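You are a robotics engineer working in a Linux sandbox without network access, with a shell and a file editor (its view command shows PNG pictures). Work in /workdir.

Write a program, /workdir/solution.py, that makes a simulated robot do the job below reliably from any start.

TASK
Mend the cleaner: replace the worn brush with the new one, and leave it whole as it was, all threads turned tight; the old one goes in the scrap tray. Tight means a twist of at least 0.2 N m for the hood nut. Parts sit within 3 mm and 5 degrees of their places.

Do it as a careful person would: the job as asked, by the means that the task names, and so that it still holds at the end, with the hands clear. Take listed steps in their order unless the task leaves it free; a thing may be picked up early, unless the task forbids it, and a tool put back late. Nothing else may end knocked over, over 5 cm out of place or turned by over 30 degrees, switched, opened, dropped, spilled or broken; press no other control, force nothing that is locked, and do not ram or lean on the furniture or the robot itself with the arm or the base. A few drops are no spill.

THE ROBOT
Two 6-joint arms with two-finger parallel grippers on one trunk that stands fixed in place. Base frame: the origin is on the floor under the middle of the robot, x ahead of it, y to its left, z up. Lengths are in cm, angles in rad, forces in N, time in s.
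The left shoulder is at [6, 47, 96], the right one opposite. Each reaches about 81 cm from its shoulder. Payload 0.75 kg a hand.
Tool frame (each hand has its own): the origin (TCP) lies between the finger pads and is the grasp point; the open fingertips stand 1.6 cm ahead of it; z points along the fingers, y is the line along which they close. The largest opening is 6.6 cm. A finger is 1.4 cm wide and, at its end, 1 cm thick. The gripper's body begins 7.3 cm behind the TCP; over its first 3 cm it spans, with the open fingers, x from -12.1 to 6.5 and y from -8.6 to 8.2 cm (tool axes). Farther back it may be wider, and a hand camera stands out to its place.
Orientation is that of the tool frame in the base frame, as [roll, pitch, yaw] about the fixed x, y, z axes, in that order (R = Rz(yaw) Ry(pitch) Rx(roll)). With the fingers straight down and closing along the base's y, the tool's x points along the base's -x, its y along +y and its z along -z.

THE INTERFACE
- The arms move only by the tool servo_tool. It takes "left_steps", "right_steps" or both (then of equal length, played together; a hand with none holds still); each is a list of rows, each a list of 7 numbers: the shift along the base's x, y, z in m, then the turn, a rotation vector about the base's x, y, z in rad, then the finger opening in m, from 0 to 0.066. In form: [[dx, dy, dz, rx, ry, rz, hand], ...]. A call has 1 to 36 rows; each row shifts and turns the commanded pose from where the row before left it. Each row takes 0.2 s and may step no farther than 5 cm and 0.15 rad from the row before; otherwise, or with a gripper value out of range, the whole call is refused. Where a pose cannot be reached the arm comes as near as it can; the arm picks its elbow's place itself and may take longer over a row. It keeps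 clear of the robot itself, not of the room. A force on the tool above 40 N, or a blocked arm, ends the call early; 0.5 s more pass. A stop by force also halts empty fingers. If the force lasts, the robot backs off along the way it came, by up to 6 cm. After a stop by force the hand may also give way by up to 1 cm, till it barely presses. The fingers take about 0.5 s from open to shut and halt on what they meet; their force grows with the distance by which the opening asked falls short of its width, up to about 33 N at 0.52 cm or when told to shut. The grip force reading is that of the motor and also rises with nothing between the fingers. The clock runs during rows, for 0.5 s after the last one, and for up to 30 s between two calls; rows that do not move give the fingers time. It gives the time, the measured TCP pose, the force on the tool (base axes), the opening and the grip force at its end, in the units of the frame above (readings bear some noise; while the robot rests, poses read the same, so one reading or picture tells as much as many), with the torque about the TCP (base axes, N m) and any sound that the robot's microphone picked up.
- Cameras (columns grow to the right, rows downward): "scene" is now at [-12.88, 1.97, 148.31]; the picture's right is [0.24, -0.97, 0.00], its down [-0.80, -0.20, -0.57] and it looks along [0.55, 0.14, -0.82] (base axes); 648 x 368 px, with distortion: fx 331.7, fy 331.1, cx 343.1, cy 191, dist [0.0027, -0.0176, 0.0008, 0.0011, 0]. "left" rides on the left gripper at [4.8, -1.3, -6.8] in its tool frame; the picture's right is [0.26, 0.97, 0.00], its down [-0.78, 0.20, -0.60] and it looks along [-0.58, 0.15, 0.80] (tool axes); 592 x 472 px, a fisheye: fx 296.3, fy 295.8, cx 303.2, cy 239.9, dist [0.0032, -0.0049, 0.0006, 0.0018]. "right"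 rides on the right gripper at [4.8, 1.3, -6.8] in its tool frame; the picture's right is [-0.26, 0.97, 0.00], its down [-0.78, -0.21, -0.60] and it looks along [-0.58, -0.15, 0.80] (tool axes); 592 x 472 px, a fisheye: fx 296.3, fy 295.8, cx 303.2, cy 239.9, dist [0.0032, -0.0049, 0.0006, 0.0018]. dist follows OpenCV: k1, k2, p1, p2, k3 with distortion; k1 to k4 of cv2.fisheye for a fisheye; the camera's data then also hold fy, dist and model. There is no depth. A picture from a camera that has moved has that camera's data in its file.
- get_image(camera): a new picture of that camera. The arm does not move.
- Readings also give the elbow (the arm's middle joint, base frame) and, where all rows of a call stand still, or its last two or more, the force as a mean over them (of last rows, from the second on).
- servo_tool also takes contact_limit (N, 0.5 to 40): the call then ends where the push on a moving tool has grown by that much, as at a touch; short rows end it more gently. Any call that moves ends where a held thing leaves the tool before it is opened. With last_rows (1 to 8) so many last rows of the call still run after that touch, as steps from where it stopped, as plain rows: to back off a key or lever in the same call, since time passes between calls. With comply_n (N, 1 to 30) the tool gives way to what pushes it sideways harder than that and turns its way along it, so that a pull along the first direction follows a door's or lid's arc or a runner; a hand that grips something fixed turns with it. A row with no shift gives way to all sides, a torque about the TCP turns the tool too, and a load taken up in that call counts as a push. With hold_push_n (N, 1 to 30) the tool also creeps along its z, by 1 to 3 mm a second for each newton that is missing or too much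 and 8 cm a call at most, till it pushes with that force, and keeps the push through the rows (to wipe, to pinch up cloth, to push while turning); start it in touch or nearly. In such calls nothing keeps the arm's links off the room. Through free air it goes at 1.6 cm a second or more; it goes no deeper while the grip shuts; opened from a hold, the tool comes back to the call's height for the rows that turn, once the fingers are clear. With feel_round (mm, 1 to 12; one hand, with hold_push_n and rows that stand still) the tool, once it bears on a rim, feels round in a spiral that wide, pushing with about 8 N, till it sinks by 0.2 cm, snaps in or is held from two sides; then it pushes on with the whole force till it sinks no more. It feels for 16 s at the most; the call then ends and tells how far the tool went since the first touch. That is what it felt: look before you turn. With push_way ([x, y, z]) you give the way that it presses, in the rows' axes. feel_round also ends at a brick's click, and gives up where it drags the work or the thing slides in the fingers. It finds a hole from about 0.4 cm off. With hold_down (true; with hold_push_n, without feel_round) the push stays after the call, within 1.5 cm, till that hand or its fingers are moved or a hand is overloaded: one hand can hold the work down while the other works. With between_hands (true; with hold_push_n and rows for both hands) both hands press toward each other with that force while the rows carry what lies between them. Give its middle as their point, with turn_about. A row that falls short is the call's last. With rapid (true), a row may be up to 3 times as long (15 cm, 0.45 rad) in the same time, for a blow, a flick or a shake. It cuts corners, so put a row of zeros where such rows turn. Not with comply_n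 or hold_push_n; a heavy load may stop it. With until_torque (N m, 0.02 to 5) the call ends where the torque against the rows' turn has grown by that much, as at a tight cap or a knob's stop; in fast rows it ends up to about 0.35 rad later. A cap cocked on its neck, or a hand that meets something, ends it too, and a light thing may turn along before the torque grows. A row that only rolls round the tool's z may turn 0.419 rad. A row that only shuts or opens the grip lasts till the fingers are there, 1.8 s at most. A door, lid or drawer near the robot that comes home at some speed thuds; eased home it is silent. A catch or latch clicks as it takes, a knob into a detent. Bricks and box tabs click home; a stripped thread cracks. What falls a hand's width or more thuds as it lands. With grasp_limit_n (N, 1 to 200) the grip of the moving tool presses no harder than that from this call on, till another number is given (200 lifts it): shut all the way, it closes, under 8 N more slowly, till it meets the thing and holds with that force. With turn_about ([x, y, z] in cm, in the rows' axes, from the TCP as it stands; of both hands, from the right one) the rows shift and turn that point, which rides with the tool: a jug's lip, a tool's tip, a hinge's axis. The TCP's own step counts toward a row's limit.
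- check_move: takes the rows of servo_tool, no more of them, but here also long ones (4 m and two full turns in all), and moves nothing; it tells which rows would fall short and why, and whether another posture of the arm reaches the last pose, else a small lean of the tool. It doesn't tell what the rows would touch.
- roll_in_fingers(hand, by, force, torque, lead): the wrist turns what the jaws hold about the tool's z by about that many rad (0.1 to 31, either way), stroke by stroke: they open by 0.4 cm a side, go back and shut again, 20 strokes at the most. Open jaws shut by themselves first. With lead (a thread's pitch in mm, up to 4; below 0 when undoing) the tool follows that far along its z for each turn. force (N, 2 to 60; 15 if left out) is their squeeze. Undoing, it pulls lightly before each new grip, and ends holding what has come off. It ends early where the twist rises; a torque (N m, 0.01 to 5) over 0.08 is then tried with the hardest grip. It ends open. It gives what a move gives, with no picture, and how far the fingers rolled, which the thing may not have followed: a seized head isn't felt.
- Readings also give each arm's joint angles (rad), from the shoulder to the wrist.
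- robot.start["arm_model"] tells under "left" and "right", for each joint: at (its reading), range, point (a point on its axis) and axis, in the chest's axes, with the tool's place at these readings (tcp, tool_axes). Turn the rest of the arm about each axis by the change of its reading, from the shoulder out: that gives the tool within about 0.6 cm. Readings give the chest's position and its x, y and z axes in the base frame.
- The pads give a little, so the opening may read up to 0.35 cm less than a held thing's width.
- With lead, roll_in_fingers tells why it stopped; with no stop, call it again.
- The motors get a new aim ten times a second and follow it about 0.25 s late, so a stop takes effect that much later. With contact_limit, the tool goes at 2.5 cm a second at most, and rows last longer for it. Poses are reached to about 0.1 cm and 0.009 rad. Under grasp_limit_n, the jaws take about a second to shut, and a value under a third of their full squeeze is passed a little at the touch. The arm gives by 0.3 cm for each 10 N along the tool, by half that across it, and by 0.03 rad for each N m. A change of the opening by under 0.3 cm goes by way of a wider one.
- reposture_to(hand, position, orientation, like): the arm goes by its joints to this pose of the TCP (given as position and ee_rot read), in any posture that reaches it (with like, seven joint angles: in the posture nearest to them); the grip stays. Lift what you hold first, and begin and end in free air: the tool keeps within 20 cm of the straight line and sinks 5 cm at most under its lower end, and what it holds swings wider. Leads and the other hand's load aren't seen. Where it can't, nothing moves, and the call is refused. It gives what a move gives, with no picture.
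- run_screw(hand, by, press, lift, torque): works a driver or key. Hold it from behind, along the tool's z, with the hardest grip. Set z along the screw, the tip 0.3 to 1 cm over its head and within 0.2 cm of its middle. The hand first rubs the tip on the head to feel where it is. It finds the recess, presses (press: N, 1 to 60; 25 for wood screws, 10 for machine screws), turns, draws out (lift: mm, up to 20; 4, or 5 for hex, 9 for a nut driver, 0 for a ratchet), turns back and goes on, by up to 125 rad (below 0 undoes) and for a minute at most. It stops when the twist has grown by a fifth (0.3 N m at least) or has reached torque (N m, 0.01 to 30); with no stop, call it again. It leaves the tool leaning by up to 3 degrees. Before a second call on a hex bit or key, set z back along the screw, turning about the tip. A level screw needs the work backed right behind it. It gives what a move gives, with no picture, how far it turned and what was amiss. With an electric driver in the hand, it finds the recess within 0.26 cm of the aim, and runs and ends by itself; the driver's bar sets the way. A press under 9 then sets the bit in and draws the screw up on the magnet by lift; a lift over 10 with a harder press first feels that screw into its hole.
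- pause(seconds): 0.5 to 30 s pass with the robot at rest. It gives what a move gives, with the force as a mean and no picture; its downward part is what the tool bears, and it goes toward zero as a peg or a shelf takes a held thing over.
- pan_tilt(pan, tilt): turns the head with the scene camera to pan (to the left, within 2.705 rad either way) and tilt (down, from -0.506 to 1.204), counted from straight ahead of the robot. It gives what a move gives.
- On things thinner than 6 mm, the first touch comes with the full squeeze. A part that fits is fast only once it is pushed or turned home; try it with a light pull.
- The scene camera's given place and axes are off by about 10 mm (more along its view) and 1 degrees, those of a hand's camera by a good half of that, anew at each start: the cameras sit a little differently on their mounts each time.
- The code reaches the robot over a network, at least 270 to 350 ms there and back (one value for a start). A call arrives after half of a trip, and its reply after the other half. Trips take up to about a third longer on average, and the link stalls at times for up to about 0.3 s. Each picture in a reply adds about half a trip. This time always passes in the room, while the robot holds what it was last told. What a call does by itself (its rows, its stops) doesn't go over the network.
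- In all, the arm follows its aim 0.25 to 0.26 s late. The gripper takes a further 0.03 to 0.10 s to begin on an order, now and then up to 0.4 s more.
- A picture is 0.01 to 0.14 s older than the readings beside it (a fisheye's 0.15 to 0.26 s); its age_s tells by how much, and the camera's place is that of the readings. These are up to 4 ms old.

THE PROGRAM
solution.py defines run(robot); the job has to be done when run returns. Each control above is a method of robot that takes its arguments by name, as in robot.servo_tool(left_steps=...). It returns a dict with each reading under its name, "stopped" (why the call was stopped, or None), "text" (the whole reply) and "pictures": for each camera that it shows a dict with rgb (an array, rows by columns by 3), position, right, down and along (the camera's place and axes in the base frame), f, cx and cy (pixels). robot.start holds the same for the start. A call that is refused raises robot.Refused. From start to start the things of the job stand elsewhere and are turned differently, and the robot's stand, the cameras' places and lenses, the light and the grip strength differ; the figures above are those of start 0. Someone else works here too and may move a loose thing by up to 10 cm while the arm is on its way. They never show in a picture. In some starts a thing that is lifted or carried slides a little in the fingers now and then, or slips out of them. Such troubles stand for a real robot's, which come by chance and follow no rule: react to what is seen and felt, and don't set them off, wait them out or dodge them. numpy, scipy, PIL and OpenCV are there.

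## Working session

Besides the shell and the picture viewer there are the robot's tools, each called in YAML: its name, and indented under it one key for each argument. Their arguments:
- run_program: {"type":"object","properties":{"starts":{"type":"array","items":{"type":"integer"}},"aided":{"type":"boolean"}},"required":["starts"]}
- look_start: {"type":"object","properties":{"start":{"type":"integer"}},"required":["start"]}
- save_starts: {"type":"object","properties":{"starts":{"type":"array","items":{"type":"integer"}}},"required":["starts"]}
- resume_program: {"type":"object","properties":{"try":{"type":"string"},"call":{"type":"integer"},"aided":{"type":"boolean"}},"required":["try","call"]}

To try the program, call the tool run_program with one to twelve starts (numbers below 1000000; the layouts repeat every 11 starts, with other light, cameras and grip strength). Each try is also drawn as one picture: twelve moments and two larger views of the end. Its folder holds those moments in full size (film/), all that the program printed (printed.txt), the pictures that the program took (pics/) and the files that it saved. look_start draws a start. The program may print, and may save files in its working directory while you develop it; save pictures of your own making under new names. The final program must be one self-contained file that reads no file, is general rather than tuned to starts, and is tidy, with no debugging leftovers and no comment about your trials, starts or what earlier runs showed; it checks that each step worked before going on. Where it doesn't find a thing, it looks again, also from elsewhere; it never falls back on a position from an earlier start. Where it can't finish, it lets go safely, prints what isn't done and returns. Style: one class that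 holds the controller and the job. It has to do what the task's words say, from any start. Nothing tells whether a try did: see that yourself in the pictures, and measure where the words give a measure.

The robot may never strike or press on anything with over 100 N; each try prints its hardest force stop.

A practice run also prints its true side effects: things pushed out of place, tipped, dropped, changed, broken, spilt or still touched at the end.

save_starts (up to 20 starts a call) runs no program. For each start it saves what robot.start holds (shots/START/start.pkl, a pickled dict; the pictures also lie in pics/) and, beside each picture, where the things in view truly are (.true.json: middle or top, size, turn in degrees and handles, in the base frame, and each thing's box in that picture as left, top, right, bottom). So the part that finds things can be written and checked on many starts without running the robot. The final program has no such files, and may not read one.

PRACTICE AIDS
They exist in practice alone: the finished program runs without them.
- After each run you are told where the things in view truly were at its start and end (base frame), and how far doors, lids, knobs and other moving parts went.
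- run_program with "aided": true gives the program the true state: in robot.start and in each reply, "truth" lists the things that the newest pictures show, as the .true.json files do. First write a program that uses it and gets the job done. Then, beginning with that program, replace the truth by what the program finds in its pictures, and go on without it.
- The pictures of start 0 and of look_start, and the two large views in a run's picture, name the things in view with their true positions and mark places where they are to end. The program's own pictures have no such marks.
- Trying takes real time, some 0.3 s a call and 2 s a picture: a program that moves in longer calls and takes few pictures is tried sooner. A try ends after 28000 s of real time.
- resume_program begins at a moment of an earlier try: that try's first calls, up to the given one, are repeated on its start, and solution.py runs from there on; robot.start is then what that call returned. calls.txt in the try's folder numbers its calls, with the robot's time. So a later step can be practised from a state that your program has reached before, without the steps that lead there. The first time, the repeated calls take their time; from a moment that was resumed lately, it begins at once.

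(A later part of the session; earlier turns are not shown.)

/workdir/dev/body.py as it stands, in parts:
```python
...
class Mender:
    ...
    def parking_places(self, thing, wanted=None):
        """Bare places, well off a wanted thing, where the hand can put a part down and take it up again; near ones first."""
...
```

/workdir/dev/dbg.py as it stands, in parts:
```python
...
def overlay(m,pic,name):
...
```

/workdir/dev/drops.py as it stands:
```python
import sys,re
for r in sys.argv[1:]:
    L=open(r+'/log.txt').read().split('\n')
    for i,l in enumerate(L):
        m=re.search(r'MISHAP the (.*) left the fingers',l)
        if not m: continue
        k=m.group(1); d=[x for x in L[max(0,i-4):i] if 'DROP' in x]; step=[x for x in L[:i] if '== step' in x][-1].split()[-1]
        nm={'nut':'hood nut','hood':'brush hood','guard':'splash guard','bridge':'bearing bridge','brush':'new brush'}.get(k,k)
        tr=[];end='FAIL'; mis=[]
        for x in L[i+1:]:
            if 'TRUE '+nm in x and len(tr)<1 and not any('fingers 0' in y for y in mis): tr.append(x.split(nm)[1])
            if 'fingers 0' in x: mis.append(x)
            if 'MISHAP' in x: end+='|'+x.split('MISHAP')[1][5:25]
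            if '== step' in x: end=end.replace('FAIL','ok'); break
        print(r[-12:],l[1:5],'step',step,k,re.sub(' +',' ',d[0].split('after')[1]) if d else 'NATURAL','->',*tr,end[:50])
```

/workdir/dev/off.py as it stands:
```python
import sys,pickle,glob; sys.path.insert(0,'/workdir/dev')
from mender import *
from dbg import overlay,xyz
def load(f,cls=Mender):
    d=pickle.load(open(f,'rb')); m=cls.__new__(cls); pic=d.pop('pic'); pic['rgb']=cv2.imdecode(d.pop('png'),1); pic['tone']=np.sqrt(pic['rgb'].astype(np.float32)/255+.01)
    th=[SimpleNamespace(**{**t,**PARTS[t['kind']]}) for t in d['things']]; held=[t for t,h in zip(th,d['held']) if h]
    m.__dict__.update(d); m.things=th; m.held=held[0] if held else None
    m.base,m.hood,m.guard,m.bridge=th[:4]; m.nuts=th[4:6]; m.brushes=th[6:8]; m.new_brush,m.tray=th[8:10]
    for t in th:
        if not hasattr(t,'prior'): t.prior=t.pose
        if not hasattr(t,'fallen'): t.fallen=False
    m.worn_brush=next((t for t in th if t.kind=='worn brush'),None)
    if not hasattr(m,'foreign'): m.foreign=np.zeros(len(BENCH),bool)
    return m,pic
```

run_program:
  starts: [110,114,122,124,129,132,125,126,128,136,137,138]
  aided: true

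```text
start 110: the program ran to its end; ended at 1439 s after 646 calls; force stops 0; side effects: none; picture: runs/029_start110/film.png
truly, at the start (base frame, cm): new brush middle [52.4, 38.8, 76.3], turned 24.0 degrees; brush hood middle [52.0, 18.7, 81.3], turned -135.0 degrees; splash guard middle [52.0, 18.7, 84.8], turned -135.0 degrees; hood nut middle [55.9, 22.7, 85.9], turned -135.0 degrees; hood nut middle [48.0, 14.8, 85.9], turned -135.0 degrees; scrap top [34.3, 11.0, 74.4], turned -135.0 degrees; scrap tray middle [34.3, 11.0, 75.2], turned -135.0 degrees
truly, at the end (base frame, cm): bearing bridge middle [52.1, 18.7, 83.7], turned -135.0 degrees; brush hood middle [52.1, 18.7, 81.3], turned -135.0 degrees; splash guard middle [52.1, 18.7, 84.8], turned -135.0 degrees; hood nut middle [55.9, 22.7, 85.9], turned 92.0 degrees; hood nut middle [48.0, 14.8, 85.9], turned -46.0 degrees; worn brush middle [34.4, 10.9, 76.7], turned -135.0 degrees; scrap top [34.3, 10.9, 74.4], turned -135.0 degrees
mishap the bridge left the fingers
mishap the bridge has moved
mishap the nut left the fingers
The cleaner is mended.
calls 646 t 1439.0 real 1843 cpu 82

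start 114: the program ran to its end; ended at 1380 s after 617 calls; force stops 0; side effects: none; picture: runs/029_start114/film.png
truly, at the start (base frame, cm): new brush middle [41.1, 14.0, 76.3], turned 1.0 degrees; brush hood middle [52.0, 11.7, 81.3], turned -135.0 degrees; splash guard middle [52.0, 11.7, 84.8], turned -135.0 degrees; hood nut middle [55.9, 15.6, 85.9], turned -135.0 degrees; hood nut middle [48.0, 7.7, 85.9], turned -135.0 degrees; scrap top [34.3, 3.9, 74.4], turned -135.0 degrees; scrap tray middle [34.3, 3.9, 75.2], turned -135.0 degrees; hold-down bar middle [73.2, 32.9, 74.6], turned -46.0 degrees
truly, at the end (base frame, cm): bearing bridge middle [52.1, 11.7, 83.7], turned -135.0 degrees; brush hood middle [52.0, 11.6, 81.3], turned -135.0 degrees; splash guard middle [52.0, 11.6, 84.8], turned -135.0 degrees; hood nut middle [55.9, 15.6, 85.9], turned -33.0 degrees; hood nut middle [48.0, 7.7, 85.9], turned -50.0 degrees; worn brush middle [34.7, 3.9, 76.7], turned -135.0 degrees; scrap top [34.3, 3.9, 74.4], turned -135.0 degrees; scrap tray middle [34.3, 3.9, 75.2], turned -135.0 degrees
mishap the hood left the fingers
The cleaner is mended.
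calls 617 t 1379.6 real 1859 cpu 119

start 122: the program ran to its end; ended at 1425 s after 645 calls; force stops 0; side effects: none; picture: runs/029_start122/film.png
truly, at the start (base frame, cm): new brush middle [42.3, 15.6, 76.3], turned 53.0 degrees; brush hood middle [52.0, 11.7, 81.3], turned -135.0 degrees; splash guard middle [52.0, 11.7, 84.8], turned -135.0 degrees; hood nut middle [55.9, 15.6, 85.9], turned -135.0 degrees; hood nut middle [48.0, 7.7, 85.9], turned -135.0 degrees; scrap top [34.3, 3.9, 74.4], turned -135.0 degrees; scrap tray middle [34.3, 3.9, 75.2], turned -135.0 degrees
truly, at the end (base frame, cm): new brush middle [50.8, 10.5, 80.7], turned 55.0 degrees; bearing bridge middle [52.0, 11.6, 83.7], turned -135.0 degrees; brush hood middle [52.1, 11.6, 81.3], turned -135.0 degrees; splash guard middle [52.0, 11.6, 84.8], turned -135.0 degrees; hood nut middle [55.9, 15.6, 85.9], turned -35.0 degrees; hood nut middle [48.0, 7.7, 85.9], turned -47.0 degrees; worn brush middle [34.8, 3.6, 76.7], turned -135.0 degrees; scrap top [34.3, 3.9, 74.4], turned -135.0 degrees; scrap tray middle [34.3, 3.9, 75.2], turned -135.0 degrees
The cleaner is mended.
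calls 645 t 1425.1 real 1863 cpu 85

start 124: the program ran to its end; ended at 1495 s after 684 calls; force stops 0; side effects: none; picture: runs/029_start124/film.png
truly, at the start (base frame, cm): new brush middle [48.3, 27.8, 76.3], turned -99.0 degrees; brush hood middle [52.0, 18.7, 81.3], turned -135.0 degrees; splash guard middle [52.0, 18.7, 84.8], turned -135.0 degrees; hood nut middle [55.9, 22.7, 85.9], turned -135.0 degrees; hood nut middle [48.0, 14.8, 85.9], turned -135.0 degrees; scrap top [41.5, 9.4, 74.8], turned 154.0 degrees; scrap tray middle [41.5, 9.3, 75.6], turned 154.0 degrees; leaflet middle [71.0, -2.0, 87.3], turned -118.0 degrees
truly, at the end (base frame, cm): bearing bridge middle [52.1, 18.8, 83.7], turned -135.0 degrees; brush hood middle [52.1, 18.7, 81.3], turned -135.0 degrees; splash guard middle [52.1, 18.7, 84.8], turned -135.0 degrees; hood nut middle [55.9, 22.7, 85.9], turned -39.0 degrees; hood nut middle [48.0, 14.8, 85.9], turned -154.0 degrees; worn brush middle [41.8, 9.3, 77.1], turned -130.0 degrees; scrap top [41.5, 9.4, 74.8], turned 154.0 degrees
mishap the bridge left the fingers
mishap the bridge left the fingers
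mishap the guard left the fingers
mishap the guard has moved
The cleaner is mended.
calls 684 t 1494.6 real 1920 cpu 76

start 129: the program ran to its end; ended at 1396 s after 616 calls; force stops 0; side effects: none; picture: runs/029_start129/film.png
truly, at the start (base frame, cm): new brush middle [38.0, 9.6, 76.3], turned -131.0 degrees; brush hood middle [52.0, 11.7, 81.3], turned -135.0 degrees; splash guard middle [52.0, 11.7, 84.8], turned -135.0 degrees; hood nut middle [55.9, 15.6, 85.9], turned -135.0 degrees; hood nut middle [48.0, 7.7, 85.9], turned -135.0 degrees; scrap top [52.9, -0.5, 74.4], turned 110.0 degrees; scrap tray middle [52.9, -0.5, 75.2], turned 110.0 degrees; leaflet middle [71.1, -11.2, 87.3], turned -131.0 degrees
truly, at the end (base frame, cm): bearing bridge middle [52.0, 11.6, 83.7], turned -135.0 degrees; brush hood middle [52.0, 11.7, 81.3], turned -135.0 degrees; splash guard middle [52.0, 11.6, 84.8], turned -135.0 degrees; hood nut middle [55.9, 15.6, 85.9], turned -27.0 degrees; hood nut middle [48.0, 7.7, 85.9], turned -43.0 degrees; worn brush middle [52.9, -0.3, 76.7], turned -64.0 degrees; scrap top [52.9, -0.5, 74.4], turned 110.0 degrees
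mishap the bridge has moved
The cleaner is mended.
calls 616 t 1395.9 real 1808 cpu 85

start 132: the program ran to its end; ended at 1903 s after 811 calls; force stops 0; side effects: none; picture: runs/029_start132/film.png
truly, at the start (base frame, cm): new brush middle [52.4, 38.8, 76.3], turned 24.0 degrees; brush hood middle [52.0, 18.7, 81.3], turned -135.0 degrees; splash guard middle [52.0, 18.7, 84.8], turned -135.0 degrees; hood nut middle [55.9, 22.7, 85.9], turned -135.0 degrees; hood nut middle [48.0, 14.8, 85.9], turned -135.0 degrees; scrap top [34.3, 11.0, 74.4], turned -135.0 degrees; scrap tray middle [34.3, 11.0, 75.2], turned -135.0 degrees; leaflet middle [69.9, 2.6, 87.3], turned -142.0 degrees
truly, at the end (base frame, cm): bearing bridge middle [52.1, 18.7, 83.7], turned -135.0 degrees; brush hood middle [52.0, 18.6, 81.3], turned -135.0 degrees; splash guard middle [52.0, 18.7, 84.8], turned -135.0 degrees; hood nut middle [55.9, 22.7, 85.9], turned -49.0 degrees; hood nut middle [48.0, 14.8, 85.9], turned -42.0 degrees; worn brush middle [34.7, 11.0, 76.7], turned -135.0 degrees; scrap top [34.3, 10.9, 74.4], turned -135.0 degrees
mishap the bridge left the fingers
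mishap the hand has no room at the bridge
mishap the hand has no room at the bridge
mishap the bridge left the fingers
The cleaner is mended.
calls 811 t 1903.2 real 2252 cpu 128

start 125: the program ran to its end; ended at 1406 s after 622 calls; force stops 0; side effects: none; picture: runs/029_start125/film.png
truly, at the start (base frame, cm): new brush middle [41.1, 14.0, 76.3], turned 1.0 degrees; brush hood middle [52.0, 11.7, 81.3], turned -135.0 degrees; splash guard middle [52.0, 11.7, 84.8], turned -135.0 degrees; hood nut middle [55.9, 15.6, 85.9], turned -135.0 degrees; hood nut middle [48.0, 7.7, 85.9], turned -135.0 degrees; scrap top [34.3, 3.9, 74.4], turned -135.0 degrees; scrap tray middle [34.3, 3.9, 75.2], turned -135.0 degrees
truly, at the end (base frame, cm): new brush middle [50.8, 10.4, 80.7], turned -25.0 degrees; bearing bridge middle [51.9, 11.6, 83.7], turned -135.0 degrees; brush hood middle [52.0, 11.6, 81.3], turned -135.0 degrees; splash guard middle [52.0, 11.6, 84.8], turned -135.0 degrees; hood nut middle [55.9, 15.6, 85.9], turned -26.0 degrees; hood nut middle [48.0, 7.7, 85.9], turned -50.0 degrees; worn brush middle [34.5, 3.6, 76.7], turned -126.0 degrees; scrap top [34.3, 3.9, 74.4], turned -135.0 degrees; scrap tray middle [34.3, 3.9, 75.2], turned -135.0 degrees
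mishap the worn brush left the fingers
mishap the worn brush left the fingers
mishap the guard has moved
The cleaner is mended.
calls 622 t 1406.1 real 1832 cpu 102

start 126: the program ran to its end; ended at 626 s after 237 calls; force stops 0; side effects: bu bridge is still touched; picture: runs/029_start126/film.png
truly, at the start (base frame, cm): new brush middle [54.9, 27.6, 76.3], turned 62.0 degrees; brush hood middle [52.0, 11.7, 81.3], turned -135.0 degrees; splash guard middle [52.0, 11.7, 84.8], turned -135.0 degrees; hood nut middle [55.9, 15.6, 85.9], turned -135.0 degrees; hood nut middle [48.0, 7.7, 85.9], turned -135.0 degrees; scrap top [34.3, 3.9, 74.4], turned -135.0 degrees; scrap tray middle [34.3, 3.9, 75.2], turned -135.0 degrees
truly, at the end (base frame, cm): fitted brush middle [53.2, 12.9, 80.7], turned -135.0 degrees; new brush middle [54.9, 27.6, 76.3], turned 62.0 degrees; bearing bridge middle [51.9, 11.7, 89.1], turned -135.0 degrees; brush hood middle [45.1, 18.7, 77.0], turned -135.0 degrees; splash guard middle [52.8, 35.0, 74.4], turned -135.0 degrees; hood nut middle [33.0, 15.2, 74.7], turned -36.0 degrees; hood nut middle [61.1, 33.7, 74.7], turned -72.0 degrees; worn brush middle [50.8, 10.5, 80.7], turned -135.0 degrees; scrap top [34.3, 3.9, 74.4], turned -135.0 degrees; scrap tray middle [34.3, 3.9, 75.2], turned -135.0 degrees; hold-down bar middle [73.2, 32.9, 74.6], turned -46.0 degrees; leaflet middle [82.4, -5.1, 87.3], turned -145.0 degrees; hold-down bar middle [76.7, 36.4, 74.6], turned -45.0 degrees
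mishap the hand has no room to put the bridge down
mishap the hand has no room to put the bridge down
mishap the hand has no room to put the bridge down
mishap the hand has no room to put the bridge down
Stopped: the hand has no room to put the bridge down. Not done: take off the bridge; tell the worn brush from the good one; put the worn brush in the tray; fit the brush; fit the bridge; fit the hood; fit the guard; screw a nut on tight; screw a nut on tight; check the cleaner.
mishap the hand has no room to put the bridge down
mishap the hand has no room to put the bridge down
mishap the hand has no room to put the bridge down
mishap the hand has no room to put the bridge down
The hand isn't clear: the hand has no room to put the bridge down.
calls 237 t 531.7 real 913 cpu 154

start 128: the program ran to its end; ended at 1365 s after 590 calls; force stops 0; side effects: none; picture: runs/029_start128/film.png
truly, at the start (base frame, cm): new brush middle [50.6, 28.8, 76.3], turned 52.0 degrees; brush hood middle [55.5, 15.2, 81.3], turned -135.0 degrees; splash guard middle [55.5, 15.2, 84.8], turned -135.0 degrees; hood nut middle [59.5, 19.2, 85.9], turned -135.0 degrees; hood nut middle [51.5, 11.2, 85.9], turned -135.0 degrees; scrap top [42.2, 9.4, 74.6], turned -134.0 degrees; scrap tray middle [42.2, 9.4, 75.5], turned -134.0 degrees
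truly, at the end (base frame, cm): new brush middle [54.3, 13.9, 80.7], turned 68.0 degrees; bearing bridge middle [55.6, 15.2, 83.7], turned -135.0 degrees; brush hood middle [55.6, 15.2, 81.3], turned -135.0 degrees; splash guard middle [55.6, 15.2, 84.8], turned -135.0 degrees; hood nut middle [59.5, 19.2, 85.9], turned 15.0 degrees; hood nut middle [51.5, 11.2, 85.9], turned -39.0 degrees; worn brush middle [43.0, 9.1, 76.9], turned -133.0 degrees; scrap top [42.2, 9.4, 74.6], turned -134.0 degrees
mishap the guard has moved
The cleaner is mended.
calls 590 t 1364.9 real 1798 cpu 112

start 136: the program ran to its end; ended at 1353 s after 595 calls; force stops 0; side effects: none; picture: runs/029_start136/film.png
truly, at the start (base frame, cm): new brush middle [41.1, 14.0, 76.3], turned 1.0 degrees; brush hood middle [52.0, 11.7, 81.3], turned -135.0 degrees; splash guard middle [52.0, 11.7, 84.8], turned -135.0 degrees; hood nut middle [55.9, 15.6, 85.9], turned -135.0 degrees; hood nut middle [48.0, 7.7, 85.9], turned -135.0 degrees; scrap top [34.3, 3.9, 74.4], turned -135.0 degrees; scrap tray middle [34.3, 3.9, 75.2], turned -135.0 degrees
truly, at the end (base frame, cm): bearing bridge middle [52.0, 11.6, 83.7], turned -135.0 degrees; brush hood middle [52.0, 11.6, 81.3], turned -135.0 degrees; splash guard middle [52.0, 11.6, 84.8], turned -135.0 degrees; hood nut middle [55.9, 15.6, 85.9], turned -25.0 degrees; hood nut middle [48.0, 7.7, 85.9], turned -30.0 degrees; worn brush middle [35.0, 3.5, 76.7], turned -135.0 degrees; scrap top [34.3, 3.9, 74.4], turned -135.0 degrees; scrap tray middle [34.3, 3.9, 75.2], turned -135.0 degrees
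The cleaner is mended.
calls 595 t 1352.8 real 1787 cpu 103

start 137: the program ran to its end; ended at 625 s after 237 calls; force stops 0; side effects: bu bridge is still touched; picture: runs/029_start137/film.png
truly, at the start (base frame, cm): new brush middle [54.9, 27.6, 76.3], turned 62.0 degrees; brush hood middle [52.0, 11.7, 81.3], turned -135.0 degrees; splash guard middle [52.0, 11.7, 84.8], turned -135.0 degrees; hood nut middle [55.9, 15.6, 85.9], turned -135.0 degrees; hood nut middle [48.0, 7.7, 85.9], turned -135.0 degrees; scrap top [34.3, 3.9, 74.4], turned -135.0 degrees; scrap tray middle [34.3, 3.9, 75.2], turned -135.0 degrees
truly, at the end (base frame, cm): fitted brush middle [53.2, 12.9, 80.7], turned -135.0 degrees; new brush middle [54.9, 27.6, 76.3], turned 62.0 degrees; bearing bridge middle [51.8, 11.7, 89.3], turned -135.0 degrees; brush hood middle [44.8, 18.8, 77.0], turned -135.0 degrees; splash guard middle [52.7, 35.1, 74.4], turned -135.0 degrees; hood nut middle [29.3, 11.9, 74.7], turned -35.0 degrees; hood nut middle [33.4, 14.8, 74.7], turned -74.0 degrees; worn brush middle [50.8, 10.5, 80.7], turned -135.0 degrees; scrap top [34.3, 3.9, 74.4], turned -135.0 degrees; scrap tray middle [34.3, 3.9, 75.2], turned -135.0 degrees; hold-down bar middle [73.2, 32.9, 74.6], turned -46.0 degrees; leaflet middle [82.4, -5.1, 87.3], turned -145.0 degrees; hold-down bar middle [76.7, 36.4, 74.6], turned -45.0 degrees
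mishap the hand has no room to put the bridge down
mishap the hand has no room to put the bridge down
mishap the hand has no room to put the bridge down
mishap the hand has no room to put the bridge down
Stopped: the hand has no room to put the bridge down. Not done: take off the bridge; tell the worn brush from the good one; put the worn brush in the tray; fit the brush; fit the bridge; fit the hood; fit the guard; screw a nut on tight; screw a nut on tight; check the cleaner.
mishap the hand has no room to put the bridge down
mishap the hand has no room to put the bridge down
mishap the hand has no room to put the bridge down
mishap the hand has no room to put the bridge down
The hand isn't clear: the hand has no room to put the bridge down.
calls 237 t 543.2 real 923 cpu 152

start 138: the program ran to its end; ended at 1296 s after 590 calls; force stops 0; side effects: none; picture: runs/029_start138/film.png
truly, at the start (base frame, cm): new brush middle [53.6, 38.5, 76.3], turned 60.0 degrees; brush hood middle [48.4, 22.3, 81.3], turned -135.0 degrees; splash guard middle [48.4, 22.3, 84.8], turned -135.0 degrees; hood nut middle [52.4, 26.2, 85.9], turned -135.0 degrees; hood nut middle [44.5, 18.3, 85.9], turned -135.0 degrees; scrap top [30.8, 14.5, 74.4], turned -135.0 degrees; scrap tray middle [30.8, 14.5, 75.2], turned -135.0 degrees; leaflet middle [64.3, 4.1, 87.3], turned -125.0 degrees
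truly, at the end (base frame, cm): bearing bridge middle [48.5, 22.3, 83.7], turned -135.0 degrees; brush hood middle [48.5, 22.2, 81.3], turned -135.0 degrees; splash guard middle [48.6, 22.3, 84.8], turned -135.0 degrees; hood nut middle [52.4, 26.2, 85.9], turned -48.0 degrees; hood nut middle [44.5, 18.3, 85.9], turned -38.0 degrees; worn brush middle [31.2, 14.3, 76.7], turned -134.0 degrees; scrap top [30.8, 14.5, 74.4], turned -135.0 degrees
The cleaner is mended.
calls 590 t 1296.3 real 1709 cpu 60
```

```bash
cd /workdir/dev; python3 drops.py ../runs/029_*; for r in ../runs/029_*; do echo $(basename $r) $(grep "TRUE bearing" $r/log.txt | tail -1 | sed 's/.*TRUE//') $(grep "TRUE splash" $r/log.txt | tail -1 | sed 's/.*TRUE//') $(grep "TRUE hood nut" $r/log.txt | tail -1 | sed 's/.*TRUE//'); done; ./sl 029_start137 225 237 | cut -c1-160 | head -30; cat > /tmp/w.py <<'EOF'
import sys; sys.path.insert(0,'/workdir/dev')
from t_spot import *
import glob
m,pic=load(sorted(glob.glob('/workdir/runs/029_start137/ov/*.pkl'))[-1])
for o in m.things: print(o.kind,o.place,xyz(o.pose),None if o.parking is None else xyz(o.parking))
print([xyz(p) for p in islice(m.parking_places(m.bridge),5)])
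for y in range(22,-22,-1): print('%3d'%y,''.join('.' if m.free[np.argmin(norm(BENCH-[x,y,0],axis=1))] else '#' for x in range(-32,33)))
overlay(m,pic,'/tmp/o0.jpg')
EOF
python3 /tmp/w.py
```

```text
029_start110  218 step 5 bridge NATURAL -> ok
029_start110  515 step 13 nut NATURAL -> ok
029_start114  212 step 4 hood NATURAL ->  [(-0.0, -0.0, 7.4, 0.0, 0)] ok
029_start124  219 step 5 bridge NATURAL ->  [(0.07, -0.07, 9.7, 0.0, 0)] ok
029_start124  298 step 9 bridge NATURAL -> ok
029_start124  375 step 11 guard NATURAL ->  [(2.4, 13.01, 0.4, -1.0, 0)] ok|guard has moved
029_start125  245 step 7 worn brush NATURAL -> ok|worn brush left the 
029_start125  262 step 7 worn brush NATURAL ->  [(-11.03, 3.54, 2.3, 0.0, 0)] ok
029_start132  296 step 9 bridge NATURAL ->  [(-16.83, -11.46, 0.4, -3.0, 0)] ok|hand has no room at |hand has no room at |bridg
029_start132  491 step 9 bridge NATURAL ->  [(-16.4, -9.62, 0.4, 17.0, 0)] ok
029_start110 bearing bridge [(-18.6, -2.47, 0.4, -2.0, 0)] splash guard [(-0.0, 0.14, 10.8, 0.0, 0)] hood nut [(5.59, 0.07, 11.9, -133.0, 0), (-5.59, 0.07, 11.9, 89.0, 0)]
029_start114 bearing bridge [(0.07, -0.07, 9.7, 0.0, 0)] splash guard [(-0.07, -0.07, 10.8, 0.0, 0)] hood nut [(5.52, -0.0, 11.9, 102.0, 0), (-5.66, -0.0, 11.9, 85.0, 0)]
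029_start122 bearing bridge [(23.19, 10.61, 0.5, 90.0, 0)] splash guard [(-9.9, 15.7, 0.4, 0.0, 0)] hood nut [(5.52, -0.0, 11.9, 100.0, 0), (-5.66, -0.0, 11.9, 88.0, 0)]
029_start124 bearing bridge [(0.14, -0.0, 9.7, 0.0, 0)] splash guard [(2.4, 13.01, 0.4, -1.0, 0)] hood nut [(5.59, 0.07, 11.9, 96.0, 0), (-5.59, 0.07, 11.9, -19.0, 0)]
029_start125 bearing bridge [(-0.07, -0.07, 9.7, 0.0, 0)] splash guard [(-18.95, 16.12, 0.4, 0.0, 0)] hood nut [(5.52, -0.0, 11.9, 109.0, 0), (-5.66, -0.0, 11.9, 85.0, 0)]
029_start126 bearing bridge [(-0.0, -0.0, 9.7, 0.0, 0)] splash guard [(-0.07, -0.07, 10.8, 0.0, 0)] hood nut [(5.73, -0.35, 13.8, 164.0, 7), (21.99, 9.12, 0.7, 63.0, 0)]
029_start128 bearing bridge [(0.07, -0.07, 9.7, 0.0, 0)] splash guard [(14.0, 14.99, 0.4, -6.0, 0)] hood nut [(5.66, -0.0, 11.9, 150.0, 0), (-5.66, -0.0, 11.9, 96.0, 0)]
029_start129 bearing bridge [(18.74, -1.34, 0.4, -2.0, 0)] splash guard [(17.82, 11.17, 0.4, 0.0, 0)] hood nut [(5.52, -0.0, 11.9, 108.0, 0), (-5.66, -0.0, 11.9, 92.0, 0)]
029_start132 bearing bridge [(-16.4, -9.62, 0.4, 17.0, 0)] splash guard [(18.1, 6.93, 0.4, 0.0, 0)] hood nut [(5.59, 0.07, 11.9, 86.0, 0), (-5.59, 0.07, 11.9, 93.0, 0)]
029_start136 bearing bridge [(-0.07, -0.07, 9.7, 0.0, 0)] splash guard [(-0.07, -0.07, 10.8, 0.0, 0)] hood nut [(5.52, -0.0, 11.9, 110.0, 0), (-5.66, -0.0, 11.9, 105.0, 0)]
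029_start137 bearing bridge [(-0.0, -0.0, 9.7, 0.0, 0)] splash guard [(-0.0, -0.0, 10.8, 0.0, 0)] hood nut [(5.59, -0.21, 13.4, 163.0, 5), (-10.96, 15.34, 0.7, 61.0, 0)]
029_start138 bearing bridge [(0.07, -0.07, 9.7, 0.0, 0)] splash guard [(16.9, 15.06, 0.4, 0.0, 0)] hood nut [(5.59, -0.07, 11.9, 87.0, 0), (-5.59, -0.07, 11.9, 97.0, 0)]
[225 530.4] push 6 [0.41 0.17 16.2 -179.77 4.14] err [-0.1 0.02 -0.48] F [5. -4. -3.7] gap 2.4
[226 530.4] look m=0.50 hand [0.31 0.17 15.74 -179.86 3.64] corr [0. -0.02 0.02] 0.1deg held m=0.96 [0.4 0.01 1.7 ] [-1.34 0.06 0.21] at [-0.08 0.07 14.03 -0.08
[226 530.4] > park bridge
[227 530.4] spot tray True bench m=0.90 [-17.86 6.83 -0.22 -88.22 0.37]
[227 530.4] spot brush True bench m=0.86 [13.38 9.17 -0.13 -0.1 0.07]
[227 530.4] > put_down
[227 530.4] MISHAP the hand has no room to put the bridge down
[228 543.2] push 3 [0.3 0.18 16.42 -179.85 4.19] err [-0.03 0.06 -0.29] F [0.9 -0.6 -3.2] gap 2.4
[228 543.2] > park bridge
[229 543.2] spot tray True bench m=0.90 [-17.85 6.82 -0.25 -88.29 0.43]
[229 543.2] spot brush True bench m=0.86 [13.37 9.17 -0.13 -0.12 0.07]
[229 543.2] > put_down
[229 543.2] MISHAP the hand has no room to put the bridge down
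[229 543.2] > park bridge
[230 543.2] spot tray True bench m=0.90 [-17.83 6.8 -0.29 -88.08 0.49]
[230 543.2] spot brush True bench m=0.88 [13.37 9.17 -0.13 -0.14 0.06]
[230 543.2] > put_down
[230 543.2] MISHAP the hand has no room to put the bridge down
[230 543.2] > park bridge
[231 543.2] spot tray True bench m=0.90 [-17.82 6.79 -0.32 -88.31 0.55]
[231 543.2] spot brush True bench m=0.86 [13.39 9.16 -0.14 -0.15 0.06]
[231 543.2] > put_down
[231 543.2] MISHAP the hand has no room to put the bridge down
[231 543.2] > park bridge
[232 543.2] spot tray True bench m=0.87 [-17.8 6.79 -0.35 -88.47 0.61]
[232 543.2] spot brush True bench m=0.86 [13.38 9.17 -0.14 -0.16 0.06]
[232 543.2] > put_down
[232 543.2] == withdraw
[232 543.2] > park bridge
[233 543.2] spot tray True bench m=0.88 [-17.79 6.77 -0.39 -88.44 0.67]
base fixed [ 0.  0. -0. -0.  0.] None
hood bench [ 0.03 10.17  0.04  0.1   0.1 ] [ 0. 11.  0.  0.  0.]
guard bench [17.03 16.08 -0.08  0.16  0.06] [17. 15.  0.  0.  0.]
bridge hand [   0.4     0.01    1.7  -179.79    1.34] [ 0. 17.  0.  0.  0.]
nut bench [-10.9   15.35   0.    -0.     0.04] [-11.  15.   0.   0.   0.]
nut bench [-15.76  16.26   0.     0.     0.03] [-16.  16.   0.   0.   0.]
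brush cleaner [-1.73  0.    4.4   0.    0.  ] None
brush cleaner [1.73 0.   4.4  0.   0.  ] None
brush bench [13.38  9.16 -0.14 -0.22  0.07] None
tray bench [-17.76   6.73  -0.48 -88.37   0.84] None
[]
 22 #################################################################
 21 #################################################################
 20 #################################################################
 19 #########........................................................
 18 ########.........................................................
 17 #######..........................................................
 16 ######...................................................#.......
 15 ######...........................................................
 14 ######...........................................................
 13 ######........................................................###
 12 ######..........#.............................................###
 11 ######....##########.........................#................###
 10 ######....###########.......................#####.............###
  9 ######....###########.......................######............###
  8 ######....###########.......................#######...........###
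  7 ######....###########.........................#####...........###
  6 ######....###########...........................#.............###
  5 ######....###########...#.......##..##........................###
  4 ######....###########...##################....................###
  3 ######....###########...####################..................###
  2 ######....###########...#####################.................###
  1 ######.....#########..#######################.................###
  0 ######................#######################.................###
 -1 ######................#######################.................###
 -2 ######.................######################.................###
 -3 ######..................#####################.................###
 -4 ######..................######################................###
 -5 ######...................######################...............###
 -6 ######....................######################..............###
 -7 ######.....................#################...##.............###
 -8 ######.............................###############............###
 -9 ######..............................##############.#..........###
-10 ######.................................#.##.###.####..........###
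-11 ######........................................................###
-12 ######.................................#......................###
-13 ######........................................................###
-14 ######........................................................##.
-15 ######...........................................................
-16 ######...........................................................
-17 ######...........................................................
-18 ######...........................................................
-19 ######...........................................................
-20 ######...........................................................
-21 ######.................####......................................
```

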